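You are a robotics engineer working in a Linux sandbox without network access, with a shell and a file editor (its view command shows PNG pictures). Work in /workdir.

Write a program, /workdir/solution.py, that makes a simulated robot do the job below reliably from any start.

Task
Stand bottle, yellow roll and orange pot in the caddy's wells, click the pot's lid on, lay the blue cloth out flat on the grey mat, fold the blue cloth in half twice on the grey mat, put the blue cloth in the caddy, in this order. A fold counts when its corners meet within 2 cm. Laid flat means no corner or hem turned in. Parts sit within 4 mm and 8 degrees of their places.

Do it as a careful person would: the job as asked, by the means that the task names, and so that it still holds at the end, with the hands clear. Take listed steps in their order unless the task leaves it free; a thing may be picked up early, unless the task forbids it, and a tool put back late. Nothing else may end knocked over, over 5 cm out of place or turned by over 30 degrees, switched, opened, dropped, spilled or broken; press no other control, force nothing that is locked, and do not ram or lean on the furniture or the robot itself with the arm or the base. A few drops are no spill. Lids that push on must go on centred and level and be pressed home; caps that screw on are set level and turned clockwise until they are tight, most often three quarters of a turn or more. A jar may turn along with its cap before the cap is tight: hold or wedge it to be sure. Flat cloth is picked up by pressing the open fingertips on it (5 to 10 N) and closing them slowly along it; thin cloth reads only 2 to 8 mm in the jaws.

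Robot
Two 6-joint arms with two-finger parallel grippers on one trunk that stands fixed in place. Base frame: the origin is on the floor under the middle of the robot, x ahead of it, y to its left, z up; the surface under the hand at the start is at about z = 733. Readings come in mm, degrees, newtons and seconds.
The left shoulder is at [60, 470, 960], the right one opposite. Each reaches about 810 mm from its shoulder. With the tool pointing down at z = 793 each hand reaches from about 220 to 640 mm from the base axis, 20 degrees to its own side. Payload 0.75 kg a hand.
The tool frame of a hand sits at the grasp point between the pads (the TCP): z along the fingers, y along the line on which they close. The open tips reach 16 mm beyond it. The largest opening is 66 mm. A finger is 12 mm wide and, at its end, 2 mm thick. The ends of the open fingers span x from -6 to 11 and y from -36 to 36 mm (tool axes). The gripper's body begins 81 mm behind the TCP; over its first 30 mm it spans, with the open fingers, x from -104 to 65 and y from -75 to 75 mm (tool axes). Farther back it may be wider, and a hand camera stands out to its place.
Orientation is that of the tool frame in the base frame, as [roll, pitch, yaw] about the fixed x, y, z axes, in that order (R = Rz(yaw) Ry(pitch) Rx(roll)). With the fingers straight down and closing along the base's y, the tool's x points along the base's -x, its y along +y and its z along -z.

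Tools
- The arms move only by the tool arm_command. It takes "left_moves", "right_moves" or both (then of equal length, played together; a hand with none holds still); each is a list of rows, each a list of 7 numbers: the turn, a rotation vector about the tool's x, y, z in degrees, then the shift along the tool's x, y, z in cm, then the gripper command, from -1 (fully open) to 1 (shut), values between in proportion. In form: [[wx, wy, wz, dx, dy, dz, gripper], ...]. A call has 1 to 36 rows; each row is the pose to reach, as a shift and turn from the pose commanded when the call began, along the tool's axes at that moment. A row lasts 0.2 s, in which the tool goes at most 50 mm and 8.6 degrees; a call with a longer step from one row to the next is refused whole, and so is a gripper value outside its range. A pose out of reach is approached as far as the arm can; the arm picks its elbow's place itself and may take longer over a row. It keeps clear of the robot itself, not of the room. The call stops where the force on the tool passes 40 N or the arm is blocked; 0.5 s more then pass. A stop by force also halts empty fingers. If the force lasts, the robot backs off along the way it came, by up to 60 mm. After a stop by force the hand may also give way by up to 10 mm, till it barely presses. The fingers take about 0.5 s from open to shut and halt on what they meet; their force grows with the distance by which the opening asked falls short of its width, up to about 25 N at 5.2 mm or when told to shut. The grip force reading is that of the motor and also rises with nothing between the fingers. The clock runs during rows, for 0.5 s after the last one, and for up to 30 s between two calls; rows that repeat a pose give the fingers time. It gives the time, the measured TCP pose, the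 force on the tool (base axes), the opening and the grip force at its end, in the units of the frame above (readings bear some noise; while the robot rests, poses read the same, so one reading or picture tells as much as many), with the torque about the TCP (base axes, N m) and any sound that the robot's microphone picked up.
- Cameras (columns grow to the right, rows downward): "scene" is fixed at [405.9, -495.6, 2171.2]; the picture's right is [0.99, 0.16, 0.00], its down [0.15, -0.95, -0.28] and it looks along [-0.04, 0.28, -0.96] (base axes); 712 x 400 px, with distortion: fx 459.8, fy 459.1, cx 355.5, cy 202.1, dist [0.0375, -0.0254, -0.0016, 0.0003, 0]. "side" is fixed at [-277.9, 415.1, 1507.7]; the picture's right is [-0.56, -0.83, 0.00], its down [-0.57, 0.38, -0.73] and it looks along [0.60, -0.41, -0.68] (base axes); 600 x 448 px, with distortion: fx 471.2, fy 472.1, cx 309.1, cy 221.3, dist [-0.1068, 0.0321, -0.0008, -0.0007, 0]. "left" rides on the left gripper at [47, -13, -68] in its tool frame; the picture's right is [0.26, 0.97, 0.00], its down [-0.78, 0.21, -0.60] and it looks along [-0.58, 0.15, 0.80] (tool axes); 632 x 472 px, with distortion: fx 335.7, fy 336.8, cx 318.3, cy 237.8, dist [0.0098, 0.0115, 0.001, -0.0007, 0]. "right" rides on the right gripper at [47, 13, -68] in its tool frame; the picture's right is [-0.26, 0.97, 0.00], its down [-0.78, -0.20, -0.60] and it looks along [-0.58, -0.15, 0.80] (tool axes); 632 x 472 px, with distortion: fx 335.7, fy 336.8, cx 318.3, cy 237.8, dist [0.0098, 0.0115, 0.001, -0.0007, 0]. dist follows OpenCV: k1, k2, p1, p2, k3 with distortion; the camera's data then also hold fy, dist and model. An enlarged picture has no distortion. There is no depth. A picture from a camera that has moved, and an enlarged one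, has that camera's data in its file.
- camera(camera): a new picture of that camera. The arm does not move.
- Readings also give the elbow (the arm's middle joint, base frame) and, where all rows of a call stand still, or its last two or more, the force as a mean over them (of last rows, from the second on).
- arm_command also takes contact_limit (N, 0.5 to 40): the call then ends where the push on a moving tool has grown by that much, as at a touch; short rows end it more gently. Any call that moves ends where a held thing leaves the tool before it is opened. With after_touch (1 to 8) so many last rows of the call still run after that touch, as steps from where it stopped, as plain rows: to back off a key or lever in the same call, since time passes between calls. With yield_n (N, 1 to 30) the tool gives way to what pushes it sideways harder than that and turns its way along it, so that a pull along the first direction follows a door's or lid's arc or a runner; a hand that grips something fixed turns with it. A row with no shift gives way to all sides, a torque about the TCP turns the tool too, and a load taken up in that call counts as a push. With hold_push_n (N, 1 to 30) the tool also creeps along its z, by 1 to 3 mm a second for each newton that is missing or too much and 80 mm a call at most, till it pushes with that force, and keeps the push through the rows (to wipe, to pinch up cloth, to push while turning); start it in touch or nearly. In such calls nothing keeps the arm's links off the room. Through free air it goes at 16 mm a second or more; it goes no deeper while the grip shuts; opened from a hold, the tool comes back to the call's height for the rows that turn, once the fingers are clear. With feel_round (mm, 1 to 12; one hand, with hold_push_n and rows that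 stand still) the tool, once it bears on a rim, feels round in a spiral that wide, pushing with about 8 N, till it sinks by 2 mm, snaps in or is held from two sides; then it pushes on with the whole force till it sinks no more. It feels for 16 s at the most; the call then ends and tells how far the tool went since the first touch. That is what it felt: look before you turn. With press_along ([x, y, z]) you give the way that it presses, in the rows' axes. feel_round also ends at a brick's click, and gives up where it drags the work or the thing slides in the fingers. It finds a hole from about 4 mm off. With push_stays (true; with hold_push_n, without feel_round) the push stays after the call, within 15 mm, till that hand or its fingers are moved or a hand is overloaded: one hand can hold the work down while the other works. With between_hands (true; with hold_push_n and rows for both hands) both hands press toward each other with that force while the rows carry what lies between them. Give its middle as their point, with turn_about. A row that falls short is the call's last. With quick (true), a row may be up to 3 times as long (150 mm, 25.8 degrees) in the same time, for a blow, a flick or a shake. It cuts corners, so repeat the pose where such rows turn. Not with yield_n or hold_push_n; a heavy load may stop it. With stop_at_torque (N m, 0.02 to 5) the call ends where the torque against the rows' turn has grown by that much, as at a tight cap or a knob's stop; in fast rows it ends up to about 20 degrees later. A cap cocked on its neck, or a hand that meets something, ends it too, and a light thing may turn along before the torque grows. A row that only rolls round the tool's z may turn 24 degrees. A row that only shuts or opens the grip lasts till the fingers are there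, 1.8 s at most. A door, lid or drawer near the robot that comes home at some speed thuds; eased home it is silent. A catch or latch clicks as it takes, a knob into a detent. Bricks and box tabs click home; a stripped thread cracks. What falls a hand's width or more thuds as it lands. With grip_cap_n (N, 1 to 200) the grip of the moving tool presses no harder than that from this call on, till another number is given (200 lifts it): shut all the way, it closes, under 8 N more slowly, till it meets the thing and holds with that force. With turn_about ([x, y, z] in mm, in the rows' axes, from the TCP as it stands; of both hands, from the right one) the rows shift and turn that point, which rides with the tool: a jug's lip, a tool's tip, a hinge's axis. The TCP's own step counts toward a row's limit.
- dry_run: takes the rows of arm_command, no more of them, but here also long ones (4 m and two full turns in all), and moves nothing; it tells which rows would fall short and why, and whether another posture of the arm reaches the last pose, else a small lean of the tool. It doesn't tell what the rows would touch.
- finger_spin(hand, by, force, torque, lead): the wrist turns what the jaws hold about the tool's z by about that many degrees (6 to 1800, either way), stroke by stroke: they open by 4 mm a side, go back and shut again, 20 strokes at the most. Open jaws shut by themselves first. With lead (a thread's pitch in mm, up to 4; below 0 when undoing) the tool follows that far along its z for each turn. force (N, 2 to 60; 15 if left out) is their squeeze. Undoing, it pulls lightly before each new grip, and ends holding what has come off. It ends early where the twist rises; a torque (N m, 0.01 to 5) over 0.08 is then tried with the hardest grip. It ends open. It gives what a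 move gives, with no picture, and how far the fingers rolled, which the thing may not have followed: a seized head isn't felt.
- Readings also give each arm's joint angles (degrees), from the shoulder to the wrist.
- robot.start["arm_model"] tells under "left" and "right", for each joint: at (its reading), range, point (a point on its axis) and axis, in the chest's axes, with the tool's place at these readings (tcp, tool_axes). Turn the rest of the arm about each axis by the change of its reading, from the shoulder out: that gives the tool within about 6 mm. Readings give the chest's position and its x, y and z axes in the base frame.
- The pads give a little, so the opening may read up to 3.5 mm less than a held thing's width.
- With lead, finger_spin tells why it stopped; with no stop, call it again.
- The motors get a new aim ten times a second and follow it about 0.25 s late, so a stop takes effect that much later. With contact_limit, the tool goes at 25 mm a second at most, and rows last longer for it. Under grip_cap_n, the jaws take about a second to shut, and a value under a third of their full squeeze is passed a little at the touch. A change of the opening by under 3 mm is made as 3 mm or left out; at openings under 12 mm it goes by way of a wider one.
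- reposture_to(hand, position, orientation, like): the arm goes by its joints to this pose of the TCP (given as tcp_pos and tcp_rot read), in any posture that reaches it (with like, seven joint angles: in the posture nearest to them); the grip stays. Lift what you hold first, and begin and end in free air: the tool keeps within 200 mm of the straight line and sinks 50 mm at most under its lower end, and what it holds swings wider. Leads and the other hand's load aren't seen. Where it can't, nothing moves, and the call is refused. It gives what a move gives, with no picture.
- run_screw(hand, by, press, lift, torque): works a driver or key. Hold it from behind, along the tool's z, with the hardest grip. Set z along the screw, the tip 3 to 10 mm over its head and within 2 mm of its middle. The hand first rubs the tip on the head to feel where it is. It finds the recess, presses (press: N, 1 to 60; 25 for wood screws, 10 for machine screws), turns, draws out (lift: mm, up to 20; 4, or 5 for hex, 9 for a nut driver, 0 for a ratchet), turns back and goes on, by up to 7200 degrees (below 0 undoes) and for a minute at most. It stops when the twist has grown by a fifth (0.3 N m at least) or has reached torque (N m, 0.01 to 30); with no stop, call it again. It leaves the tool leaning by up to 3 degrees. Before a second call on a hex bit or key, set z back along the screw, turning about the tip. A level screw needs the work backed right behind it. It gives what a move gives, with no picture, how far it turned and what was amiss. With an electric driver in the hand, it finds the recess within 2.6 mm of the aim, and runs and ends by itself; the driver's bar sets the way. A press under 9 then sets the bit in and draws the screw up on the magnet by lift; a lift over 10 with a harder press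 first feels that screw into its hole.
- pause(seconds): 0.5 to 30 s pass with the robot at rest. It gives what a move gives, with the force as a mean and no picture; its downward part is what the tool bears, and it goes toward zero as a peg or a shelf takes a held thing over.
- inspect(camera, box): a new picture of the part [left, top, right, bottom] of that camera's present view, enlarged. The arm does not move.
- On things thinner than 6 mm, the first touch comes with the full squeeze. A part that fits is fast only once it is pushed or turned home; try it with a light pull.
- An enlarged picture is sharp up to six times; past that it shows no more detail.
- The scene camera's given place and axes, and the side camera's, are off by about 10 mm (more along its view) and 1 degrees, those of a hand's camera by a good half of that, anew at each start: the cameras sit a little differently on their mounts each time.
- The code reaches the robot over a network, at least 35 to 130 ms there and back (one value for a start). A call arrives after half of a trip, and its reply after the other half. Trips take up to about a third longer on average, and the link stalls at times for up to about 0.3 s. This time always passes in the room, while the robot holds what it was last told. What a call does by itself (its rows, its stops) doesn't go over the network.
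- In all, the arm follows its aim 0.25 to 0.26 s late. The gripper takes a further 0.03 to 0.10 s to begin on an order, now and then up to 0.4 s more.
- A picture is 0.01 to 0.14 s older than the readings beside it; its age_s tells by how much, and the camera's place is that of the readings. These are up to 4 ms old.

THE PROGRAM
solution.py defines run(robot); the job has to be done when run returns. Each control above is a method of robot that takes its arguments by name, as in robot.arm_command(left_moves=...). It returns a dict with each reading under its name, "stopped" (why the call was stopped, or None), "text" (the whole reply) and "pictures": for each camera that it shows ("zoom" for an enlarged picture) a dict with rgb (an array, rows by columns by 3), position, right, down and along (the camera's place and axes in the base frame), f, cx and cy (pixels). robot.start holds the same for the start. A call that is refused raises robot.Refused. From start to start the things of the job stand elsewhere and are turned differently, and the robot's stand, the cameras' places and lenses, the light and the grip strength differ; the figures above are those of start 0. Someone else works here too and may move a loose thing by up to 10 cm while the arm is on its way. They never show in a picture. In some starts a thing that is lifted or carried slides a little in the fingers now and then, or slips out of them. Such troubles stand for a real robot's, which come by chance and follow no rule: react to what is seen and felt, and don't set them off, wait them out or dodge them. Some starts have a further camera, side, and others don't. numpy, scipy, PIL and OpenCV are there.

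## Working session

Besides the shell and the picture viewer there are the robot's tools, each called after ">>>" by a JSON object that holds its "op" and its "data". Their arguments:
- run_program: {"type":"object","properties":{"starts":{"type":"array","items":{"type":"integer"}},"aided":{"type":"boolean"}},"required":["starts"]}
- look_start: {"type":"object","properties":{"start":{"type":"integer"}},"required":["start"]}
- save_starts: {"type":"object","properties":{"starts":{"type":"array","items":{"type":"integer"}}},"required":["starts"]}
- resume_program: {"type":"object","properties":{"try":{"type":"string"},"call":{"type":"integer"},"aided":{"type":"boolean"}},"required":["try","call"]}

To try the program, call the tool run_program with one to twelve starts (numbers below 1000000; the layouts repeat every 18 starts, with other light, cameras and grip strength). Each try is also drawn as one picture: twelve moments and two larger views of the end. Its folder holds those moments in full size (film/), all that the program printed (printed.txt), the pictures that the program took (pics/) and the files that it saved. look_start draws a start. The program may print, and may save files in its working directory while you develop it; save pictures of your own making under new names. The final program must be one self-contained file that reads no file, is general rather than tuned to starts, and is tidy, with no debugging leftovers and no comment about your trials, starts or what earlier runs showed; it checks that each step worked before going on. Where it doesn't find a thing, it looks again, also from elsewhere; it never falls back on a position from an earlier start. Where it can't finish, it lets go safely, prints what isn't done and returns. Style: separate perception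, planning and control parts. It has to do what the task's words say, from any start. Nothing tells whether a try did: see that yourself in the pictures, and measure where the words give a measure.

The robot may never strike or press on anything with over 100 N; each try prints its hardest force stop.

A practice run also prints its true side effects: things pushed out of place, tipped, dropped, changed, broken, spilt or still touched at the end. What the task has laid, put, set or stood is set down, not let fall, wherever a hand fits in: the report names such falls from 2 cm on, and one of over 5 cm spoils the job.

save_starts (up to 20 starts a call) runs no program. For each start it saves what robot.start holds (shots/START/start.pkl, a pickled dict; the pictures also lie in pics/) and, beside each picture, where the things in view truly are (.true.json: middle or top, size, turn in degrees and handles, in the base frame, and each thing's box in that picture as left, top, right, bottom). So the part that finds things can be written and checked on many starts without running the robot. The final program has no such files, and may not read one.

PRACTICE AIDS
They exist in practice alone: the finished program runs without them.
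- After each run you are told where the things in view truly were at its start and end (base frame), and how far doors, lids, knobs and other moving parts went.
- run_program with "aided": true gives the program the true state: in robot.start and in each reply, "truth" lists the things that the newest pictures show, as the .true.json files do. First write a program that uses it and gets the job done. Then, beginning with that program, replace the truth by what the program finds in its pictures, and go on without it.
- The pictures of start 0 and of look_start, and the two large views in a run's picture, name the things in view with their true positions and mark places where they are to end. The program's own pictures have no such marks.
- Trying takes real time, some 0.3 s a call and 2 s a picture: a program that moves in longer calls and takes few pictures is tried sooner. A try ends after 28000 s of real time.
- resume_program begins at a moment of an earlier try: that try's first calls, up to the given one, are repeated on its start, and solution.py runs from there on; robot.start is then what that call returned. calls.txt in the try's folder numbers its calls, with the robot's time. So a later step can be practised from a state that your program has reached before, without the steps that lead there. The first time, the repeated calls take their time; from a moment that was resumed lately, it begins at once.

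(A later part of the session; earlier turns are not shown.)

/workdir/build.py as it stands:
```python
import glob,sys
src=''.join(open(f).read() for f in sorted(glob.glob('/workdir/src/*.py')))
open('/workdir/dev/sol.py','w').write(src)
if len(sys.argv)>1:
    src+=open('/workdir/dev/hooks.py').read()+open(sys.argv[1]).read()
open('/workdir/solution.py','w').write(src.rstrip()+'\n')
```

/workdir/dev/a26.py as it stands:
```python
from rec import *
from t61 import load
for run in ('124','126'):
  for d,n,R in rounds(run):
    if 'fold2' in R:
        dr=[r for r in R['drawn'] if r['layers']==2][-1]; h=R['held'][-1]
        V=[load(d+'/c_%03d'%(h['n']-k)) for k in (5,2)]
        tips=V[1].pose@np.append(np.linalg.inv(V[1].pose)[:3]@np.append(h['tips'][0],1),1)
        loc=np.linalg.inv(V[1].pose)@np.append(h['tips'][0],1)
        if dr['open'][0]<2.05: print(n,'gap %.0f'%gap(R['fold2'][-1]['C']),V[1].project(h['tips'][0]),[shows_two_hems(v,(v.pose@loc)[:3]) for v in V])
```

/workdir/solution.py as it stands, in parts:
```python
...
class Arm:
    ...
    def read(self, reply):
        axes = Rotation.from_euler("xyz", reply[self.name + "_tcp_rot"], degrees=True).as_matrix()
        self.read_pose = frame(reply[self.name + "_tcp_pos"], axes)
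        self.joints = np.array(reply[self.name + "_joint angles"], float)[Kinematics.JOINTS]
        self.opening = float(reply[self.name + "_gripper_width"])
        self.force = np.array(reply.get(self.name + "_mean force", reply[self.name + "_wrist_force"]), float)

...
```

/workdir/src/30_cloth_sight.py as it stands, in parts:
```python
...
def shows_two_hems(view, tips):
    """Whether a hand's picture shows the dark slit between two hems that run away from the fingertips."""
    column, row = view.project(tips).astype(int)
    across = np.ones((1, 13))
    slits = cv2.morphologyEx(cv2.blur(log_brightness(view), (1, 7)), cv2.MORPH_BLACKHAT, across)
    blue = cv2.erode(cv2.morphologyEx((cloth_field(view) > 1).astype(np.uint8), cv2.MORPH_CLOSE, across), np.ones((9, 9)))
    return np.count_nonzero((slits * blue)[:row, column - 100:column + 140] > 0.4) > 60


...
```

```bash
cd /workdir; sed -i 's/(slits \* blue)\[:row, column - 100:column + 140\] > 0.4) > 60/(slits * blue)[:row - 45, column - 100:column + 140] > 0.45) > 50/' src/30_cloth_sight.py && python3 build.py && cd dev && python3 a26.py; cd ..; cat src/10_geometry.py; sed -n 110,176p src/20_views.py; cat src/25_calibration.py
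```

```text
90.0 gap 17 [324. 187.] [np.True_, np.True_]
90.1 gap 27 [323. 187.] [np.False_, np.True_]
91.0 gap 15 [331. 180.] [np.True_, np.True_]
96.0 gap 23 [324. 187.] [np.False_, np.True_]
96.1 gap 32 [324. 188.] [np.True_, np.False_]
97.1 gap 17 [339. 182.] [np.False_, np.True_]
98.1 gap 23 [324. 169.] [np.False_, np.False_]
99.2 gap 158 [296. 210.] [np.False_, np.False_]
105.1 gap 17 [336. 183.] [np.False_, np.True_]
112.3 gap 159 [333. 177.] [np.False_, np.False_]
114.1 gap 43 [321. 183.] [np.True_, np.True_]
115.1 gap 16 [325. 185.] [np.True_, np.True_]
116.0 gap 20 [299. 188.] [np.True_, np.True_]
120.0 gap 18 [326. 175.] [np.True_, np.True_]
120.1 gap 23 [326. 175.] [np.False_, np.True_]
124.0 gap 22 [325. 190.] [np.True_, np.True_]
# =============================================================================
# Geometry
# =============================================================================

UP = np.array([0.0, 0.0, 1.0])
FINGERS_DOWN = np.diag([-1.0, 1.0, -1.0])


def norm(v):
    return float(np.linalg.norm(v))


def unit(v):
    v = np.asarray(v, float)
    return v / max(norm(v), 1e-9)


def wrap(angle):
    return (angle + 180.0) % 360.0 - 180.0


def bearing(v):
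    return math.degrees(math.atan2(v[1], v[0]))


def heading(angle):
    return np.array([math.cos(math.radians(angle)), math.sin(math.radians(angle))])


def left_of(v):
    return np.array([-v[1], v[0]])


def at_height(xy, z):
    """One point or an array of points of the plan, put at height z."""
    xy = np.asarray(xy, float)[..., :2]
    return np.concatenate([xy, np.broadcast_to(z, xy.shape[:-1])[..., None]], -1)


def rotation(vector):
    """Rotation matrix of a rotation vector in degrees."""
    return cv2.Rodrigues(np.radians(np.asarray(vector, float)))[0]


def rotation_vector(matrix):
    return Rotation.from_matrix(matrix).as_rotvec(degrees=True)


def swing(start, end):
    """The least rotation that takes one direction to another."""
    axis = np.cross(start, end)
    return rotation(unit(axis) * math.degrees(math.atan2(norm(axis), np.dot(start, end))))


def tilt(pose):
    return math.degrees(math.acos(np.clip(pose[2, 2], -1, 1)))


def frame(position=(0, 0, 0), axes=None):
    pose = np.eye(4)
    pose[:3, 3] = position
    if axes is not None:
        pose[:3, :3] = axes
    return pose


def inverse(pose):
    return frame(-pose[:3, :3].T @ pose[:3, 3], pose[:3, :3].T)


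def apply(pose, points):
    return np.asarray(points, float) @ pose[:3, :3].T + pose[:3, 3]


def shifted(pose, shift):
    return frame(pose[:3, 3] + shift, pose[:3, :3])


def nudged(pose, change):
    """The pose shifted by change[:3] and turned in place by change[3:]."""
    return frame(pose[:3, 3] + change[:3], rotation(change[3:]) @ pose[:3, :3])


def plan_pose(xy, yaw, z=0.0):
    return frame(at_height(xy, z), rotation(yaw * UP))


def hand_pose(position, yaw, lean=(0.0, 0.0)):
    """Fingers down and turned by yaw, then swung by |lean| degrees to point along lean."""
    return frame(position, rotation([lean[1], -lean[0], 0.0]) @ rotation(yaw * UP) @ FINGERS_DOWN)


def yaw_and_lean(pose):
    """The inverse of hand_pose."""
    along = pose[:3, 2]
    lean = unit(along[:2]) * math.degrees(math.atan2(norm(along[:2]), -along[2]))
    level = rotation([lean[1], -lean[0], 0.0]).T @ pose[:3, :3]
    return bearing(-level[:2, 0]), lean


def pose_gap(a, b):
    return norm(a[:3, 3] - b[:3, 3]), norm(rotation_vector(a[:3, :3].T @ b[:3, :3]))


def blend(a, b, share):
    turn = rotation(share * rotation_vector(b[:3, :3] @ a[:3, :3].T))
    return frame(a[:3, 3] + share * (b[:3, 3] - a[:3, 3]), turn @ a[:3, :3])


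def rectangle(half_x, half_y):
    return np.array([[half_x, half_y], [-half_x, half_y], [-half_x, -half_y], [half_x, -half_y]], float)


def plan_grid(low, high, step):
    """Points of the plan; the first index runs along x, the second along y."""
    return np.stack(np.meshgrid(np.arange(low[0], high[0], step), np.arange(low[1], high[1], step), indexing="ij"), -1)


def box_points(xs, ys, zs, step):
    axes = [np.linspace(low, high, 1 + math.ceil(abs(high - low) / step)) for low, high in (xs, ys, zs)]
    return np.array(list(itertools.product(*axes)))


class Kinematics:
    """One arm's joint chain, with the offsets by which its motors misread it."""

    LEAST_WRIST_BEND = 10.0
    JOINTS = [0, 1, 3, 4, 5, 6]

    def __init__(self, model, chest):
        self.rest = np.array(model["at"], float)[self.JOINTS]
        self.limits = np.array(model["range"], float)[self.JOINTS]
        self.points = apply(chest, model["point"])[self.JOINTS]
        self.axes = np.array([unit(chest[:3, :3] @ model["axis"][j]) for j in self.JOINTS])
        tool_axes = Rotation.from_matrix(np.array(model["tool_axes"]).T).as_matrix()
        self.tool = chest @ frame(model["tcp"], tool_axes)
        self.shoulder, self.elbow, self.wrist = self.points[[1, 2, 4]]
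        self.upper = norm(self.elbow - self.shoulder)
        self.fore = norm(self.wrist - self.elbow)
        self.hand = norm(self.tool[:3, 3] - self.wrist)
        self.rest_angles = self._link_angles(self.tool)
        self.signs = np.array([np.sign(self.axes[0, 2]), 1, 1,
                               np.sign(self.axes[3] @ (self.wrist - self.elbow)), 1,
                               np.sign(self.axes[5] @ self.tool[:3, 2])])
        self.joint_offsets = np.zeros(6)
        self.base_offset = np.zeros(3)

    def forward(self, joints):
        pose = np.eye(4)
        for axis, point, angle in zip(self.axes, self.points, joints - self.rest):
            turn = rotation(axis * angle)
            pose = pose @ frame(point - turn @ point, turn)
        return pose @ self.tool

    def _link_angles(self, pose):
        """Azimuth, shoulder, elbow, forearm roll, wrist bend and tool roll, elbow up."""
        reach = pose[:3, 3] - self.hand * pose[:3, 2] - self.shoulder
        span = min(norm(reach), self.upper + self.fore - 1e-6)
        azimuth = bearing(reach)
        rise = math.degrees(math.atan2(reach[2], norm(reach[:2])))
        opening = math.degrees(math.acos(np.clip(
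            (self.upper ** 2 + span ** 2 - self.fore ** 2) / (2 * self.upper * span), -1, 1)))
        bend = 180 - math.degrees(math.acos(np.clip(
            (self.upper ** 2 + self.fore ** 2 - span ** 2) / (2 * self.upper * self.fore), -1, 1)))
        forearm = rotation(azimuth * UP) @ rotation([0, bend - rise - opening, 0])
        wrist = forearm.T @ pose[:3, :3]
        along = wrist[:, 2]
        roll = math.degrees(math.atan2(along[1], -along[2]))
        pitch = math.degrees(math.acos(np.clip(along[0], -1, 1)))
        if abs(roll) > 110:
            roll, pitch = wrap(roll + 180), -pitch
        rest = (rotation([roll, 0, 0]) @ rotation([0, pitch, 0])).T @ wrist
        spin = math.degrees(math.atan2(rest[2, 1], rest[1, 1]))
        return np.array([azimuth, -rise - opening, bend, roll, pitch, spin])

    def solve(self, pose):
        """Joint angles that truly put the tool at the pose."""
        angles = self._link_angles(shifted(pose, -self.base_offset))
        return wrap(self.rest + self.signs * (angles - self.rest_angles))

    def shoulder_to_wrist(self, pose):
        return pose[:3, 3] - self.hand * pose[:3, 2] - self.base_offset - self.shoulder

    def slack(self, pose):
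        """How far the wrist is from the stretched arm's length, in mm."""
        return self.upper + self.fore - norm(self.shoulder_to_wrist(pose))

    def reaches(self, pose, slack=10.0):
        if self.slack(pose) < slack:
            return False
        joints = self.solve(pose) - self.joint_offsets
        within_limits = np.all(joints > self.limits[:, 0] + 4) and np.all(joints < self.limits[:, 1] - 4)
        return bool(within_limits and joints[4] > self.LEAST_WRIST_BEND)

    def azimuth(self, point):
        return bearing(np.asarray(point)[:2] - self.shoulder[:2])

    def wound_yaw(self, pose):
        """The tool's yaw, with the full turn more or less that the wrist's range asks for."""
        rough = bearing(self.shoulder_to_wrist(pose)) - self.signs[5] * self.solve(pose)[5]
        return rough + wrap(yaw_and_lean(pose)[0] - rough)

    def true_pose(self, read_pose, joints):
        drift = self.forward(joints + self.joint_offsets) @ inverse(self.forward(joints))
        return shifted(drift @ read_pose, self.base_offset)

    def motor_pose(self, pose, lead=0.0):
        """The pose to command for the given true one, with the joints led on by some degrees."""
        joints = self.solve(pose)
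        drift = self.forward(joints - self.joint_offsets + lead) @ inverse(self.forward(joints))
        return drift @ shifted(pose, -self.base_offset)


        radial = np.stack([np.cos(angles), np.sin(angles), 0 * angles], 1)
        return Outline(radius * radial + z * UP, np.cross(UP, radial), outward[0] * radial + outward[1] * UP)

    @staticmethod
    def circle(centre, radius, count):
        return Outline.arc(radius, 0, 0, 360 - 360 / count, count).moved(frame(centre))

    @staticmethod
    def join(parts):
        return Outline(*(np.concatenate([getattr(p, name) for p in parts])
                         for name in ("points", "along", "outward")))

    def moved(self, pose):
        turn = pose[:3, :3].T
        return Outline(apply(pose, self.points), self.along @ turn, self.outward @ turn)

    def only(self, keep):
        return Outline(self.points[keep], self.along[keep], self.outward[keep])


class Matches:
    """Where a picture shows the points of an outline: the steepest drop of a field near each."""

    def __init__(self, view, field, outline, reach, least_step, pose=None, either_way=False):
        pixels = view.project(outline.points, pose)
        along = view.project(outline.points + 0.2 * outline.along, pose) - pixels
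        outward = view.project(outline.points + 0.2 * outline.outward, pose) - pixels
        normals = np.stack([-along[:, 1], along[:, 0]], 1)
        normals /= np.maximum(np.linalg.norm(normals, axis=1, keepdims=True), 1e-9)
        normals *= np.where((normals * outward).sum(1) < 0, -1, 1)[:, None]
        offsets = np.arange(-reach - 2.5, reach + 2.51, 0.5)
        probes = pixels[:, None] + normals[:, None] * offsets[:, None]
        profile, seen = sample(field, probes), view.shows(probes)
        steps = profile[:, :-6] - profile[:, 6:]
        steps = (np.abs(steps) if either_way else steps) * (seen[:, :-6] & seen[:, 6:])
        offsets = offsets[3:-3]
        nearness = 1 - 0.35 * (offsets / (reach + 1)) ** 2
        best = (steps * nearness)[:, 2:-2].argmax(1) + 2
        rows = np.arange(len(best))
        around = np.stack([steps[rows, best + k] for k in range(-2, 3)], 1)
        weights = np.maximum(around - around.min(1, keepdims=True), 0) + 1e-9
        found = offsets[best] + 0.5 * (weights @ np.arange(-2, 3)) / weights.sum(1)
        self.visible = view.shows(pixels)
        self.keep = self.visible & (steps[rows, best] > least_step)
        self.view, self.normals = view, normals[self.keep]
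        self.pixels = (pixels + normals * found[:, None])[self.keep]

    def errors(self, points, pose=None):
        """Pixel distances of the outline's points, placed anew, from the edges found."""
        return ((self.view.project(points[self.keep], pose) - self.pixels) * self.normals).sum(1)


def robust_fit(errors, start, prior, spread, scale):
    """Parameters that shrink the pixel errors, outliers aside, while staying near their prior."""
    def residuals(x):
        e = errors(x) / scale
        return np.concatenate([np.sign(e) * np.sqrt(np.log1p(e * e)), (x - prior) / spread])
    origin = np.asarray(start, float)
    fit = least_squares(lambda step: residuals(origin + step - 1), np.ones(len(origin)),
                        diff_step=1e-4, max_nfev=25, xtol=1e-4, ftol=1e-4)
    return origin + fit.x - 1


def log_brightness(view):
    return np.log(view.rgb.mean(2) + 4.0)


# =============================================================================
# Perception: the mat as a gauge for cameras and arms
# =============================================================================

class Mat:
    def __init__(self, centre, yaw):
        self.centre, self.yaw = np.asarray(centre, float), float(yaw)
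        self.pose = plan_pose(self.centre, self.yaw)
        self.corners = apply(self.pose, at_height(rectangle(MAT_SIDE / 2, MAT_SIDE / 2), MAT_Z))

    def point(self, x, y):
        return apply(self.pose, [x, y, 0.0])[:2]

    def local(self, xy):
        return apply(inverse(self.pose), at_height(xy, 0.0))[..., :2]

    def floor(self, xy):
        """The height of the table or the mat at points of the plan."""
        return np.where(np.abs(self.local(xy)).max(-1) < MAT_SIDE / 2, MAT_Z, TABLE_Z)


MAT_OUTLINE = Outline.polygon(rectangle(MAT_SIDE / 2, MAT_SIDE / 2), MAT_Z - 0.5, 50)


def mat_field(view):
    """High on the grey mat and low on the white table; coloured things are hidden."""
    view.hidden |= cv2.dilate(coloured(view).astype(np.uint8), np.ones((5, 5), np.uint8))
    return -log_brightness(view)


def find_mat(view):
    """The mat in a fixed camera's picture: a square darker than the table along all its sides."""
    step, middle = 4.0, 72
    plan, grid = plan_image(view, log_brightness(view), (120, -560), (880, 560), step, MAT_Z, np.nan)
    plan = np.nan_to_num(plan, nan=float(np.nanmedian(plan)))
    best = (0.2, None)
    for yaw in np.arange(-44.0, 45.0, 2.0):
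        outline, contrasts = MAT_OUTLINE.moved(plan_pose((0, 0), yaw)), []
        for points, outward in zip(np.split(outline.points, 4), np.split(outline.outward, 4)):
            kernel = np.zeros((2 * middle + 1, 2 * middle + 1), np.float32)
            for sign in (1, -1):
                cells = np.round((points + 9 * sign * outward)[:, :2] / step).astype(int) + middle
                np.add.at(kernel, (cells[:, 0], cells[:, 1]), sign / len(cells))
            contrasts.append(cv2.filter2D(plan, -1, kernel, borderType=cv2.BORDER_REPLICATE))
        score = 0.8 * np.min(contrasts, 0) + 0.2 * np.mean(contrasts, 0)
        cell = np.unravel_index(score.argmax(), score.shape)
        if score[cell] > best[0]:
            best = (score[cell], Mat(grid[cell], yaw))
    return best[1]


def fit_fixed_camera(view, mat, mat_spread):
    """The camera's pose and the mat's place that fit the mat's edges; None if they don't."""
    field, given = mat_field(view), view.pose
    spread = np.array([10, 10, 12, 1, 1, 1, mat_spread, mat_spread, mat_spread / 10])
    x = np.zeros(9)

    def outline(x):
        return MAT_OUTLINE.moved(plan_pose(mat.centre + x[6:8], mat.yaw + x[8]))

    for reach in np.array([16, 8, 4, 2.5]) / min(1.0, view.pixel_size(at_height(mat.centre, MAT_Z))):
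        matches = Matches(view, field, outline(x), reach, 0.2, nudged(given, x[:6]))
        x = robust_fit(lambda x: matches.errors(outline(x).points, nudged(given, x[:6])),
                       x, 0, spread, reach / 5)
    if (np.abs(matches.errors(outline(x).points, nudged(given, x[:6]))) < 1).sum() < 110:
        return None
    return nudged(given, x[:6]), Mat(mat.centre + x[6:8], mat.yaw + x[8])


def finger_outline(opening):
    """The edges of both fingertips that the hand's camera sees against what lies beyond."""
    parts = []
    for side in (1, -1):
        front = np.array([6.2, side * opening / 2, TIP_REACH])
        back = np.array([-4.0, side * opening / 2, TIP_REACH])
        outer = front + [0, side * 1.6, 0]
        parts += [Outline.line(front, back, UP, 6),
                  Outline.line(back, back + [-10.2, side * 2.8, -30], [-1, -side, 0], 14),
                  Outline.line(outer, outer + [3.6, side * 9.9, -20], [1, 0, 0], 14)]
    return Outline.join(parts)


def hide_fingers(view, tool_pose, opening):
    for side in (1, -1):
        corners = [[x, side * (opening / 2 + y), z] for z, x0, x1, y0, y1 in FINGER_SECTIONS
                   for x in (x0, x1) for y in (y0, y1)]
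        view.hide(apply(tool_pose, corners), margin=0.012 * view.focal[0])


def fit_camera_mount(views, openings, mount):
    """The shift of the hand's camera on its mount, from where it sees the fingertips."""
    fields = [-log_brightness(view) for view in views]
    outlines = [finger_outline(opening) for opening in openings]
    field = cv2.GaussianBlur(np.mean(fields, 0), (0, 0), 2.0)
    outline, best = outlines[0], (-np.inf, None)
    for shift in itertools.product(np.arange(-16.0, 16.1, 1.6), repeat=2):
        shifts = at_height(np.tile(shift, (17, 1)), np.linspace(-18, 18, 17))[:, None]
        inner = views[0].project(outline.points - 1.2 * outline.outward - shifts, mount)
        outer = views[0].project(outline.points + 1.2 * outline.outward - shifts, mount)
        score = np.minimum(sample(field, inner) - sample(field, outer), 0.6).mean(1)
        if score.max() > best[0]:
            best = (score.max(), shifts[score.argmax(), 0])
    shift = best[1]
    for reach in (8, 4, 2.5):
        matches = [Matches(v, f, o, reach, 0.15, shifted(mount, shift)) for v, f, o in zip(views, fields, outlines)]
        shift = robust_fit(lambda x: np.concatenate([m.errors(o.points, shifted(mount, x))
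                                                     for m, o in zip(matches, outlines)]),
                           shift, 0, 20.0, reach / 5)
    return shifted(mount, shift)


class Glimpse:
    """A hand camera's picture of the mat, with the readings that go with it."""

    def __init__(self, view, read_pose, joints, opening):
        self.view, self.read_pose, self.joints, self.opening = view, read_pose, joints, opening


class ArmGauge:
    """Fits one arm's joint offsets, base offset and camera turn to its glimpses of the mat."""

    SPREAD = np.array([2, 2, 2, 4, 4, 4, 4, 4, 12, 0.6, 0.6, 0.6])

    def __init__(self, kinematics, mount, glimpses):
        self.kinematics, self.glimpses = kinematics, glimpses
        self.seen_mount = fit_camera_mount([g.view for g in glimpses], [g.opening for g in glimpses], mount)
        self.fields = [mat_field(g.view) for g in glimpses]
        for g in glimpses:
            g.view.pose = self.seen_mount
            hide_fingers(g.view, np.eye(4), g.opening)

    def adopt(self, x):
        """Set the arm's offsets; returns the camera's mount, turned about the fingertips."""
        self.kinematics.joint_offsets, self.kinematics.base_offset = x[:6].copy(), x[6:9].copy()
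        pivot = frame([0, 0, 8])
        return pivot @ frame(axes=rotation(x[9:])) @ inverse(pivot) @ self.seen_mount

    def cameras(self, x):
        mount = self.adopt(x)
        return [self.kinematics.true_pose(g.read_pose, g.joints) @ mount for g in self.glimpses]

    def match(self, x, outline, reach):
        self.matches = [Matches(g.view, field, outline, reach, 0.2, camera)
                        for g, field, camera in zip(self.glimpses, self.fields, self.cameras(x))]

    def errors(self, x, outline):
        return np.concatenate([m.errors(outline.points, c) for m, c in zip(self.matches, self.cameras(x))])


def fit_arms(gauges, mat):
    """Calibrate the arms together; returns their camera mounts, the mat and each arm's share of fitting edges."""
    count = len(ArmGauge.SPREAD)
    spread = np.concatenate([ArmGauge.SPREAD] * len(gauges) + [[30, 30, 2]])
    x = np.zeros(len(spread))

    def parts(x):
        outline = MAT_OUTLINE.moved(plan_pose(mat.centre + x[-3:-1], mat.yaw + x[-1]))
        return [(gauge, x[k * count:(k + 1) * count], outline) for k, gauge in enumerate(gauges)]

    for reach in (70, 45, 25, 12, 6, 4):
        for gauge, own, outline in parts(x):
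            gauge.match(own, outline, reach)
        x = robust_fit(lambda x: np.concatenate([g.errors(own, o) for g, own, o in parts(x)]),
                       x, 0, spread / 2.5, max(reach / 5, 1.5))
    shares = [(np.abs(g.errors(own, o)) < 2.5).sum() / max(1, sum(m.visible.sum() for m in g.matches))
              for g, own, o in parts(x)]
    mounts = [g.adopt(own) for g, own, _ in parts(x)]
    return mounts, Mat(mat.centre + x[-3:-1], mat.yaw + x[-1]), shares
```

```bash
cd /workdir; cat src/27_parts.py src/40_planning.py; awk 'length>120' solution.py | wc -l; awk 'length>130' solution.py | wc -l; python3 - <<'E'
import ast,re,collections
s=open('/workdir/solution.py').read(); t=ast.parse(s)
names=[n.name for n in ast.walk(t) if isinstance(n,(ast.FunctionDef,ast.ClassDef))]
names+=[x.id for n in ast.walk(t) if isinstance(n,ast.Assign) for tg in n.targets for x in ast.walk(tg) if isinstance(x,ast.Name) and x.id.isupper()]
names+=[x.attr for n in ast.walk(t) if isinstance(n,ast.Assign) for tg in n.targets for x in ast.walk(tg) if isinstance(x,ast.Attribute)]
print([n for n in set(names) if len(re.findall(r'\b'+n+r'\b',s))<2])
E
python3 -m pyflakes solution.py 2>&1 | head
```

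```text
# =============================================================================
# Perception: bottle, roll, pot, lid and caddy
# =============================================================================

class Band:
    """A stretch of one colour on a round part; with a top, the part's end face belongs to it."""

    def __init__(self, colour, radius, low, high, top_radius=None):
        self.colour, self.radius, self.low, self.high, self.top_radius = colour, radius, low, high, top_radius

    def outline(self, eye):
        """The band's borders as they show from the eye, in the part's own frame."""
        facing = bearing(eye)
        half = math.degrees(math.acos(min(self.radius / max(norm(eye[:2]), 1e-6), 0.999)))
        if self.colour == "white" and half < 35:
            return Outline.arc(self.radius, self.high, facing - 120, facing + 120, 24)
        near, far = (facing - 0.9 * half, facing + 0.9 * half), (facing + half, facing + 360 - half)
        if self.top_radius and eye[2] > self.high:
            pieces = [Outline.arc(self.top_radius, self.high, *far, 24, (1, 0.5))]
        else:
            pieces = [] if self.colour == "white" else [Outline.arc(self.radius, self.high, *near, 12, (-0.5, 1))]
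        foot_shows = eye[2] < self.low < 3
        pieces.append(Outline.arc(self.radius, self.low, *(far if foot_shows else near), 14, (0.7, -0.7)))
        for angle in (facing - half, facing + half):
            side = self.radius * heading(angle)
            pieces.append(Outline.line(at_height(side, self.low), at_height(side, self.high), at_height(side, 0),
                                       int((self.high - self.low) / 3)))
        return Outline.join(pieces)


class Part:
    """A round part. Its frame sits in the middle of its foot, with z along its axis."""

    def __init__(self, name, radius, height, grip_height, grip_width, well, bands, bore=None):
        self.name, self.radius, self.height, self.well = name, radius, height, well
        self.grip_height, self.grip_width, self.bands, self.bore = grip_height, grip_width, bands, bore

    def outlines(self, pose, eye):
        eye = apply(inverse(pose), eye)
        shapes = [(band.colour, band.outline(eye)) for band in self.bands]
        if self.bore and eye[2] > self.height:
            shapes.append(("shade", Outline.circle(self.height * UP, self.bore, 36)))
        return shapes

    def hull(self, pose):
        return apply(pose, np.concatenate([Outline.arc(self.radius, z, 0, 345, 24).points for z in (0, self.height)]))


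BOTTLE = Part("bottle", 20, 104, 58, 40, (-70.5, 98.0), [Band("blue", 11.2, 87.2, 104.3, 10.9), Band("white", 20, 2.5, 75)])
ROLL = Part("roll", 14, 85, 60, 28, (76.4, 98.0), [Band("yellow", 13.7, 67.6, 85, 13.3), Band("yellow", 13.9, 2.1, 37.7)])
POT = Part("pot", 26, 60, 48, 52, (5.7, 98.2), [Band("orange", 26, 1.2, 59.7, 26)], bore=23)
LID = Part("lid", 27, 27, 21, 22, POT.well, [Band("black", 26.75, 8, 11, 26.7)])
PARTS = (BOTTLE, ROLL, POT, LID)

SEEN = 0.55
RIM_Z = 760.0
FLOOR_Z = 734.0
TRAY_CENTRE = np.array([0.0, -35.0])
TRAY_HALF = 95.0


def fit_outlines(view, outlines, pose, spread, reaches, least_seen=0.4):
    """Move a thing till its outlines lie on the picture's edges; returns its pose and each one's share on edges."""
    x = np.zeros(6)
    scale = view.pixel_size(pose[:3, 3])
    for reach in reaches:
        pixels = max(reach / scale, 2.0)
        shapes = outlines(nudged(pose, x))
        matches = [Matches(view, colour_field(view, colour), shape.moved(nudged(pose, x)), pixels,
                           0.08 if colour == "white" else 0.25, either_way=colour == "white") for colour, shape in shapes]

        def errors(x):
            placed = nudged(pose, x)
            return np.concatenate([m.errors(apply(placed, shape.points)) for m, (_, shape) in zip(matches, shapes)])

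        x = robust_fit(errors, x, 0, np.asarray(spread, float), max(pixels / 4, 0.8))
    pose, tolerance = nudged(pose, x), max(0.8 / scale, 1.6)
    return pose, [(np.abs(m.errors(apply(pose, shape.points))) < tolerance).sum()
                  / max(m.visible.sum(), least_seen * len(m.visible)) for m, (_, shape) in zip(matches, shapes)]


def fit_part(view, part, pose, spread, reaches=(6, 3, 1.5)):
    return fit_outlines(view, lambda pose: part.outlines(pose, view.eye), pose, spread, reaches)


def best_placings(view, part, feet, axes, count=3):
    """Of many places for the part's foot and axis, the few that best match the picture."""
    band = part.bands[0]
    heads = view.project(feet + axes * (band.low + band.high) / 2)
    likely = view.inside(heads) & (sample(colour_field(view, band.colour), heads) > 0.5)
    feet, axes = feet[likely], axes[likely]
    heights = ((view.eye - feet) * axes).sum(1)
    facing = view.eye - feet - heights[:, None] * axes
    distances = np.linalg.norm(facing, axis=1)
    facing /= distances[:, None]
    turns = np.stack([facing, np.cross(axes, facing), axes], 1)
    aspects = np.round(8 * band.radius / np.maximum(distances, band.radius)) + 10 * np.digitize(heights, [0, part.height])
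    score = np.zeros(len(feet))
    for aspect in np.unique(aspects):
        alike, steps = aspects == aspect, []
        eye = np.array([np.median(distances[alike]), 0, np.median(heights[alike])])
        for colour, shape in part.outlines(np.eye(4), eye):
            inner, outer = (view.project(feet[alike, None] + (shape.points + s * shape.outward) @ turns[alike])
                            for s in (-3.0, 3.0))
            field = colour_field(view, colour)
            step = sample(field, inner) - sample(field, outer)
            step = np.clip(4 * np.abs(step) if colour == "white" else step, 0, 0.7)
            steps.append(np.where(view.shows(inner) & view.shows(outer), step, 0.25).mean(1))
        score[alike] = np.average(steps, 0, [2.0, 1.0][:len(steps)])
    placings = []
    while len(placings) < count and score.max(initial=0) > 0.25:
        k = score.argmax()
        placings.append(frame(feet[k], turns[k].T))
        score[(np.linalg.norm(feet - feet[k], axis=1) < 15) & (axes @ axes[k] > 0.9)] = 0
    return placings


def best_fit(view, part, poses, spread):
    """How well the best of the fits from these poses shows, from 0 to 1, and its pose."""
    fits = [fit_part(view, part, pose, spread) for pose in poses]
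    return max([(np.average(shares, weights=[2, 1][:len(shares)]), pose) for pose, shares in fits],
               key=lambda fit: fit[0], default=(0, None))


def ring_scores(view, low, high, radius, z):
    """For each mm of the plan, how well edges and lines run along a level circle about it, up to 1."""
    scale = view.pixel_size(at_height((np.asarray(low) + high) / 2, z))
    light = cv2.GaussianBlur(log_brightness(view), (0, 0), max(0.5, 0.5 / max(scale, 0.2)))
    plan, grid = plan_image(view, light, low, high, 1.0, z, np.nan)
    gx, gy = np.nan_to_num(np.gradient(plan))
    grain = [cv2.GaussianBlur(p, (0, 0), 1.6) for p in (gx * gx - gy * gy, 2 * gx * gy, gx * gx + gy * gy)]
    offsets = plan_grid((-radius - 1, -radius - 1), (radius + 2, radius + 2), 1.0)
    ring = np.maximum(1 - np.abs(np.linalg.norm(offsets, axis=2) - radius), 0)
    angles = 2 * np.arctan2(offsets[..., 1], offsets[..., 0])
    return sum(cv2.filter2D(part / (grain[2] + 0.008 ** 2), -1, ring * wave(angles) / ring.sum())
               for part, wave in zip(grain, (np.cos, np.sin))), grid


def find_lid(view, low, high, floor):
    """The lid is as grey as the mat; it shows by the rings of its disc and its knob."""
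    disc, grid = ring_scores(view, low, high, 27, TABLE_Z + 12.5)
    knob = ndimage.maximum_filter(ring_scores(view, low, high, 11, TABLE_Z + 28)[0], 3)
    dark, green = (cv2.blur(plan_image(view, colour_field(view, colour), low, high, 1.0, TABLE_Z + 12.5)[0], (31, 31))
                   for colour in ("black", "green"))
    scores = (0.6 * disc + 0.4 * knob) * (dark > 0.8) * (green < 0.4)
    place = grid[np.unravel_index(scores.argmax(), scores.shape)]
    pose = fit_part(view, LID, frame(at_height(place, floor(place))), [1, 1, 0.6, 0.2, 0.2, 1], (2, 1.5))[0]
    return scores.max() - 0.08, frame(pose[:3, 3])


def find_part(view, part, low, high, floor, lying=False):
    """How well the part shows within a box of the plan, on ground of height floor(points), and its pose."""
    if part is LID:
        return find_lid(view, low, high, floor)
    places = plan_grid(low, high, 4.0 if lying else 2.5).reshape(-1, 2)
    feet = at_height(places, floor(places))
    if not lying:
        placings = best_placings(view, part, feet, np.tile(UP, (len(feet), 1)))
        share, pose = best_fit(view, part, placings, [8, 8, 0.6, 0.2, 0.2, 1])
        return share, pose if pose is None else frame(pose[:3, 3])
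    axes = at_height([heading(angle) for angle in range(0, 360, 12)], 0)
    placings = best_placings(view, part, np.repeat(feet + part.radius * UP, len(axes), 0), np.tile(axes, (len(feet), 1)), 8)
    return best_fit(view, part, placings, [8, 8, 0.6, 0.3, 0.3, 8])


def find_held(view, part, hand, expected):
    """The pose of a part between the fingers, where it may have slid and swung; None if it doesn't show."""
    spread = [0.5, 0.5, 1.5, 0.1, 0.1, 1] if part is LID else [2, 2, 3, 2, 2, 1]
    share, pose = best_fit(view, part, expected, spread)
    if share < 0.72 and part is not LID:
        swings, heights, offsets = box_points((-80, 80), (part.grip_height - 12, part.height + 12), (-12, 12), 3).T
        axes = -np.stack([np.sin(np.radians(swings)), 0 * swings, np.cos(np.radians(swings))], 1)
        feet = PADS - heights[:, None] * axes + offsets[:, None] * np.cross(axes, [0, 1, 0])
        other = best_fit(view, part, best_placings(view, part, apply(hand, feet), axes @ hand[:3, :3].T, 8), spread)
        if other[0] > share + 0.15:
            share, pose = other
    return pose if share > 0.6 else None


def find_seated(view, part, seat):
    """The pose of a part in its place in the caddy, by what shows of it above the well; or None."""
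    def outlines(pose):
        shapes = [(colour, shape.only(shape.points[:, 2] > RIM_Z + 8 - seat[2]))
                  for colour, shape in part.outlines(pose, view.eye)]
        return [(colour, shape) for colour, shape in shapes if len(shape.points) > 10]
    pose, shares = fit_outlines(view, outlines, frame(seat), [3, 3, 6, 0.3, 0.3, 1], (8, 4, 2, 1.5))
    return pose if np.mean(shares) > SEEN else None


class Caddy:
    """The caddy's frame sits in the middle of its underside, with the wells at its +y end."""

    def __init__(self, pose, stowed=()):
        self.pose, self.stowed = pose, list(stowed)

    def point(self, xy, z=FLOOR_Z):
        return apply(self.pose, at_height(xy, z - TABLE_Z))

    def seat(self, part):
        """Where the part's foot is when it is home."""
        return self.point(part.well, FLOOR_Z + (POT.height - 7 if part is LID else 0))

    def covers(self, xy):
        return np.all(np.abs(apply(inverse(self.pose), at_height(xy, 0))[..., :2]) < (98, 133), -1)

    def outlines(self, pose, eye):
        eye, rim = apply(inverse(pose), eye), RIM_Z - TABLE_Z
        hollows = [Outline.circle(at_height(part.well, rim), part.radius + 0.55, 60)
                   for part in PARTS[:3] if part not in self.stowed]
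        hollows.append(Outline.polygon(TRAY_CENTRE + rectangle(TRAY_HALF, TRAY_HALF), rim, 24))
        sides = [Outline.polygon(TRAY_CENTRE + rectangle(TRAY_HALF + 2.4, TRAY_HALF + 2.4), z, 24) for z in (rim, 0)]
        sides += [Outline.polygon([0, 98] + rectangle(97, 34.6), z, 20) for z in (4.9, 0)]
        seen = [side.only((((eye - side.points) * side.outward).sum(1) > 0) == (k % 2 == 1))
                for k, side in enumerate(sides)]
        border = Outline.join(seen)
        return [("shade", Outline.join(hollows)), ("green", border.only(np.abs(border.points[:, 1] - 63.5) > 1))]

    def fitted(self, view, reaches=(5, 2.5, 1.5), least_seen=0.4):
        """The caddy as the picture shows it, and how well it fits."""
        pose, shares = fit_outlines(view, lambda pose: self.outlines(pose, view.eye), self.pose,
                                    [reaches[0], reaches[0], 0.7, 0.1, 0.1, reaches[0] / 8], reaches, least_seen)
        return Caddy(pose, self.stowed), np.mean(shares)


def find_caddy(view, low, high, stowed=()):
    """The caddy within a box of the plan, or None."""
    green, grid = plan_image(view, colour_field(view, "green"), low, high, 2.0, 745.0)
    labels, count = ndimage.label(ndimage.binary_opening(green > 0.6, iterations=2))
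    if not count:
        return None
    blob = grid[labels == 1 + np.bincount(labels.ravel())[1:].argmax()]
    centre, _, angle = cv2.minAreaRect(blob.astype(np.float32))
    guesses = [plan_pose(centre + shift * heading(angle + turn + 90), angle + turn, TABLE_Z)
               for turn in (0, 90, 180, 270) for shift in (0, 15)]
    caddy, share = max((Caddy(guess, stowed).fitted(view, (12, 6, 3, 1.5)) for guess in guesses), key=lambda fit: fit[1])
    return caddy if share > 0.45 else None
# =============================================================================
# Planning: room for the hands
# =============================================================================

WALL_BEYOND_MAT = 35.0
# The gripper's rail, the box on its front, its camera and the wrist, in tool axes.
HAND_BOXES = np.array([((-32, 32), (-75, 75), (-115, -78)), ((-126, -32), (-32, 32), (-150, -90)),
                       ((32, 73), (-30, 30), (-100, -56)), ((-45, 45), (-45, 45), (-230, -111))], float)
HAND_BODY = np.concatenate([box_points(*box, 30) for box in HAND_BOXES])


def finger_points(opening):
    return np.array([[x, side * (opening / 2 + y), z] for side in (1, -1)
                     for z, x0, x1, y0, y1 in FINGER_SECTIONS for x in (x0, x1) for y in (y0, y1)])


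def room_between(poses):
    """The gap between the bodies of two hands."""
    if len(poses) < 2:
        return np.inf
    points = np.concatenate([apply(inverse(a) @ b, HAND_BODY) for a, b in itertools.permutations(poses)])[:, None]
    return np.linalg.norm(points - np.clip(points, HAND_BOXES[..., 0], HAND_BOXES[..., 1]), axis=2).min()


def trunk_clearance(pose):
    """How far the hand is in front of the room that the robot keeps round its stand."""
    body = apply(pose, HAND_BODY)
    return (body[:, 0] - 185 + 0.8 * np.maximum(body[:, 2] - 860, 0)).min()


class Obstacles:
    """What stands on the table, as upright posts (x, y, radius, top), and the wall behind it."""

    def __init__(self, mat, posts=()):
        self.mat, self.posts = mat, np.array([(0, 0, 0, 0), *posts], float)

    def clearance(self, points):
        beside = np.linalg.norm(points[:, None, :2] - self.posts[:, :2], axis=2) - self.posts[:, 2]
        return min(np.maximum(beside, points[:, 2:] - self.posts[:, 3]).min(), self.wall_clearance(points))

    def wall_clearance(self, points):
        return MAT_SIDE / 2 + WALL_BEYOND_MAT - self.mat.local(points)[:, 0].max()

    def hand_clearance(self, pose, opening):
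        body = apply(pose, HAND_BODY)
        return min(self.clearance(np.concatenate([body, apply(pose, finger_points(opening))])),
                   body[:, 2].min() - MAT_Z)

    def top(self, xy, radius):
        """The highest thing within the radius of each point of the plan."""
        near = np.linalg.norm(xy[..., None, :] - self.posts[:, :2], axis=-1) < self.posts[:, 2] + radius
        return np.where(near, self.posts[:, 3], MAT_Z).max(-1, initial=MAT_Z)

    def low_way(self, start, goal, radius, leg=45.0):
        """Stops on a way from start to goal that passes over as little as it can, at the heights to clear."""
        share = np.linspace(0, 1, 17)[:, None]
        vias = np.concatenate([[[(start + goal[:2]) / 2]], plan_grid((270, -460), (620, 470), 25).reshape(-1, 1, 2)])
        ways = np.concatenate([start + share[:-1] * (vias - start), vias + share * (goal[:2] - vias)], 1)
        steps = np.linalg.norm(np.diff(ways, axis=1, prepend=ways[:, :1]), axis=2)
        ends = np.minimum(np.linalg.norm(ways - start, axis=2), np.linalg.norm(ways - goal[:2], axis=2))
        tops = np.array([self.top(way, radius + np.minimum(3 + 0.5 * end, 22)[:, None]) for way, end in zip(ways, ends)])
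        best = (steps * (1 + (tops - MAT_Z) / 6)).sum(1).argmin()
        gone, tops = np.cumsum(steps[best]), tops[best]
        tops[-1] = max(tops[-1], goal[2])
        stops = np.linspace(0, gone[-1], 2 + int(gone[-1] / leg))
        return np.array([[*(np.interp(stop, gone, ways[best, :, k]) for k in (0, 1)),
                          tops[np.abs(gone - stop) < stops[1] + 5].max()] for stop in stops])

    def free_spot(self, near, radius):
        """The nearest place of the plan where a part stands clear of all else, wholly on the mat or wholly off it."""
        spots = (near + plan_grid((-200, -200), (201, 201), 8)).reshape(-1, 2)
        local = self.mat.local(spots)
        free = (self.top(spots, radius + 30) == MAT_Z) & (np.abs(np.abs(local).max(1) - MAT_SIDE / 2) > radius + 4)
        free &= (spots[:, 0] > 275) & (local[:, 0] < 120) & (np.abs(local[:, 1]) < 430)
        return spots[(np.linalg.norm(spots - near, axis=1) + 1000 * ~free).argmin()]

    def raised(self, pose, opening, room=8.0):
        """The hand's pose, lifted till the hand clears what stands on the table."""
        wanted = min(room, self.hand_clearance(shifted(pose, 150 * UP), opening) - 0.1)
        while self.hand_clearance(pose, opening) < wanted:
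            pose = shifted(pose, 5 * UP)
        return pose


def within_reach(arm, pose, slack=8.0):
    """The pose, drawn towards the shoulder if the arm is too short for it."""
    lack = slack - arm.kinematics.slack(pose)
    return shifted(pose, -max(lack, 0.0) * unit(arm.kinematics.shoulder_to_wrist(pose)))


# =============================================================================
# Planning: taking and placing the round parts
# =============================================================================

def part_opening(part):
    return min(part.grip_width + 24.0, FULL_OPENING)


def grasp_pose(part, pose, yaw, lean):
    """The hand's pose on the part, leaning by so many degrees along its yaw."""
    hand = hand_pose(apply(pose, part.grip_height * UP), yaw, lean * heading(yaw))
    return shifted(hand, -hand[:3, :3] @ PADS)


def best_yaw(arm, part, foot, lean, obstacles, opening, facing):
    """The cost and the yaw of the roomiest hold on the part standing at foot."""
    azimuth, best = arm.kinematics.azimuth(foot), (np.inf, None)
    for yaw in azimuth + np.arange(-150.0, 151.0, 10.0):
        pose = grasp_pose(part, frame(foot), yaw, lean)
        if arm.kinematics.reaches(pose) and arm.kinematics.reaches(shifted(pose, 40 * UP), 4):
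            room = obstacles.hand_clearance(pose, opening)
            cost = 0.4 * max(0.0, 17 - room) ** 2 + 0.03 * abs(yaw - azimuth) + 0.08 * abs(wrap(yaw - facing))
            if room > 2 and cost < best[0]:
                best = (cost, yaw)
    return best


def plan_transfer(arm, part, foot, goal, obstacles, facing=None):
    """The hand's yaw for taking the part, its lean, and its yaw at the goal; None if the arm can't do it."""
    best, broadside = (np.inf, None), bearing(goal - foot) + 90
    for lean in (0, 6, 12, 18, 25, 32):
        if lean < best[0]:
            taking = best_yaw(arm, part, foot, lean, obstacles, part_opening(part), broadside)
            placing = best_yaw(arm, part, goal, lean, obstacles, part.grip_width + 10,
                               broadside if facing is None else facing)
            if lean + taking[0] + placing[0] < best[0]:
                best = (lean + taking[0] + placing[0], (taking[1], lean, placing[1]))
    return best[1]


def plan_righting(arm, part, pose, obstacles):
    """Yaw and lean for taking a lying part, half way to the lean that will stand it up; None if the arm can't."""
    along = bearing(pose[:2, 2])
    for yaw, lean in ((along, -38), (along + 180, 38), (along, -28), (along + 180, 28)):
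        hand = grasp_pose(part, pose, yaw, lean)
        if arm.kinematics.reaches(hand) and obstacles.hand_clearance(hand, part_opening(part)) > 0:
            return yaw, lean, None
    return None


def relay_spot(mat, obstacles):
    """A free place on the mat that both arms reach."""
    spots = np.array([mat.point(x, y) for x, y in plan_grid((-140, -140), (0, 141), 10).reshape(-1, 2)])
    spots = spots[obstacles.top(spots, 75) == MAT_Z]
    if not len(spots):
        raise Failure("there is no room on the mat to pass a part from hand to hand")
    return at_height(spots[np.linalg.norm(spots - [335, 0], axis=1).argmin()], MAT_Z)


class Hold:
    """A part in a hand."""

    def __init__(self, arm, part, pose):
        self.arm, self.part, self.grip = arm, part, inverse(arm.pose) @ pose
        self.first_grip = self.grip

    @property
    def pose(self):
        return self.arm.pose @ self.grip

    @property
    def foot(self):
        return self.pose[:3, 3]

    @property
    def lost(self):
        return self.arm.opening < 0.4 * self.part.grip_width

    @property
    def loose(self):
        """Whether the part has slid or swung too far to be trusted."""
        swung = math.degrees(math.acos(min(1.0, self.grip[:3, 2] @ self.first_grip[:3, 2])))
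        at_pads = [apply(inverse(grip), PADS) for grip in (self.grip, self.first_grip)]
        return swung > 12 or norm(at_pads[0][:2]) > 6 or abs(at_pads[0][2] - at_pads[1][2]) > 8

    def hand_for(self, foot, yaw):
        """The hand's pose that has the part upright with its foot at the point."""
        axes = hand_pose(foot, yaw)[:3, :3]
        axes = swing(axes @ self.grip[:3, 2], UP) @ axes
        return frame(foot - axes @ self.grip[:3, 3], axes)


def righting_yaw(hold, spot, obstacles):
    """The yaw nearest to the present one at which the hand can stand its part on the spot."""
    arm = hold.arm
    now = yaw_and_lean(arm.aim)[0]
    for turn in sorted(range(-180, 180, 10), key=abs):
        pose = hold.hand_for(spot, now + turn)
        if arm.kinematics.reaches(pose) and obstacles.hand_clearance(pose, arm.opening + 20) > 4:
            return now + turn
    return now


37
1
['on_plane']
python3.13: No module named pyflakes
```

```bash
cd /workdir; grep -n "lifts\|\.rays\|on_plane" src/*.py; for f in src/*.py; do awk -v f=$(basename $f | cut -c1-2) 'length>120{print f":"NR":"$0}' $f; done
```

```text
src/20_views.py:47:    def on_plane(self, pixels, z):
src/20_views.py:49:        rays = self.rays(pixels)
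27:49:BOTTLE = Part("bottle", 20, 104, 58, 40, (-70.5, 98.0), [Band("blue", 11.2, 87.2, 104.3, 10.9), Band("white", 20, 2.5, 75)])
27:50:ROLL = Part("roll", 14, 85, 60, 28, (76.4, 98.0), [Band("yellow", 13.7, 67.6, 85, 13.3), Band("yellow", 13.9, 2.1, 37.7)])
27:70:                           0.08 if colour == "white" else 0.25, either_way=colour == "white") for colour, shape in shapes]
27:97:    aspects = np.round(8 * band.radius / np.maximum(distances, band.radius)) + 10 * np.digitize(heights, [0, part.height])
27:162:    placings = best_placings(view, part, np.repeat(feet + part.radius * UP, len(axes), 0), np.tile(axes, (len(feet), 1)), 8)
27:235:    caddy, share = max((Caddy(guess, stowed).fitted(view, (12, 6, 3, 1.5)) for guess in guesses), key=lambda fit: fit[1])
30:110:        dents = [(blunt, corner, unit(self.corners.mean(0) - corner)) for blunt, corner in zip(self.blunt, self.corners)]
30:160:    blue = cv2.erode(cv2.morphologyEx((cloth_field(view) > 1).astype(np.uint8), cv2.MORPH_CLOSE, across), np.ones((9, 9)))
40:61:        tops = np.array([self.top(way, radius + np.minimum(3 + 0.5 * end, 22)[:, None]) for way, end in zip(ways, ends)])
45:123:        drift = 6 * heading(self.arm.kinematics.azimuth(at_height(self.jaws.anchor, 0))) + 0.3 * self.lean * heading(self.yaw)
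45:132:        return (all(self.arm.kinematics.reaches(pose, 10) and abs(self.arm.kinematics.solve(pose)[5]) < 165 for pose in poses)
45:133:                and all(obstacles.hand_clearance(self.pose(CLOTH_Z, width), width + 10) > 5 for width in (self.jaws.opening, 0))
45:177:        """A hand's pose, leaning in by so much more than it did when it pinched, and how far it clears the table's things."""
45:180:        pose = holding_pose(pinch.arm, at_height(middle - self.length / 2 * inward, z), way + turn, lean, self.obstacles)
45:278:                stroke = cheapest(plan for arm in self.arms for plan in plan_pinches(arm, jaws, bearing(way), obstacles, 1))[1]
45:321:            crooked = np.abs(outside if cloth.spread > 0.75 else np.concatenate([outside[:50], outside[-50:], outside / 3])).max()
45:363:        """By the tip that looks most like a true corner; the right hand only brings the cloth into the left one's reach."""
45:368:            plans = by_cost((cost + 0.6 * abs(tip.angle - 85) + 0.2 * tip.point[1], pinch) for tip in tips for cost, pinch in
45:369:                            plan_pinches(arm, tip_jaws(cloth, tip, self.misses), bearing(tip.inward), self.obstacles, 1))
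45:384:        spots = [spot for spot in (cloth.centre + plan_grid((-90, -90), (91, 91), 30)).reshape(-1, 2) if cloth.depth(spot) > 18]
45:446:        """Where the bar's middle belongs on the target side; the second fold is reckoned from its open, left end alone."""
45:448:        places = [self.target[end] - (edge - self.source[end]) @ unit(self.source[1 - end] - self.source[end]) * self.outward(end)
45:472:            plans = plan_pinches(arms[end], [(0.0, CombJaws(16.0, self.target[end], way))], bearing(-self.outward(end)), obstacles, 1)
45:523:            poses[arm] = holding_pose(arm, tips, yaw + turn, self.lean * heading(arm.kinematics.azimuth(tips)), self.obstacles)
45:532:        room = min(min(room_between(list(stop.values())), *(self.obstacles.hand_clearance(pose, 0) for pose in stop.values()),
45:578:        ends = (x + 1j * y + self.HELD * np.exp(1j * np.radians(first)), self.tray + (self.HELD + 8) * np.exp(1j * self.last))
45:599:        far = self.middles.real + HALF_SIDE / 2 ** 0.5 * np.maximum(np.abs(np.cos(self.ways)), np.abs(np.sin(self.ways)))
45:636:    marks = np.linspace((*middle, -angle / 2), (*goal, angle / 2), 3 + int(max(norm(goal - middle) / 10, abs(angle) / 3)))
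45:640:        if all(arm.kinematics.reaches(shifted(pose, 20 * UP), 14) and obstacles.hand_clearance(pose, 58) > 5 for pose in poses):
50:62:        (yaw0, lean0), (yaw1, lean1) = ((self.kinematics.wound_yaw(pose), yaw_and_lean(pose)[1]) for pose in (start, end))
70:305:            self.rig.go(hold.arm, hold.hand_for(seat + lead + UP * (depth - below), yaw), speed=20, rest=1, pressing=True)
80:61:        self.rig.move({p.arm: shifted(p.pose(CLOTH_Z + 4, 0), at_height(p.jaws.held - p.jaws.anchor, 0)) for p in pinches},
80:77:        lows = {hand: holding_pose(hand, at_height(hand.tips, CLOTH_Z + 9), *yaw_and_lean(hand.aim), self.table.obstacles())
80:124:        rig.play({arm: [(stroke.pose(CLOTH_Z + 5, width), width) for width in np.linspace(0, widest, 13)[1:]]}, hold_push_n=5.0)
80:237:        """Fold the near half on to the far one; the new outline, and where the lower half's left corner was last seen."""
80:268:            (cost, route), (least, better) = (plan_route(arm, caddy, obstacles, middle, way, free) for free in (False, True))
80:289:        The gap that may show between the corners is at first kept well under what is asked, as a margin for misreading it.
```

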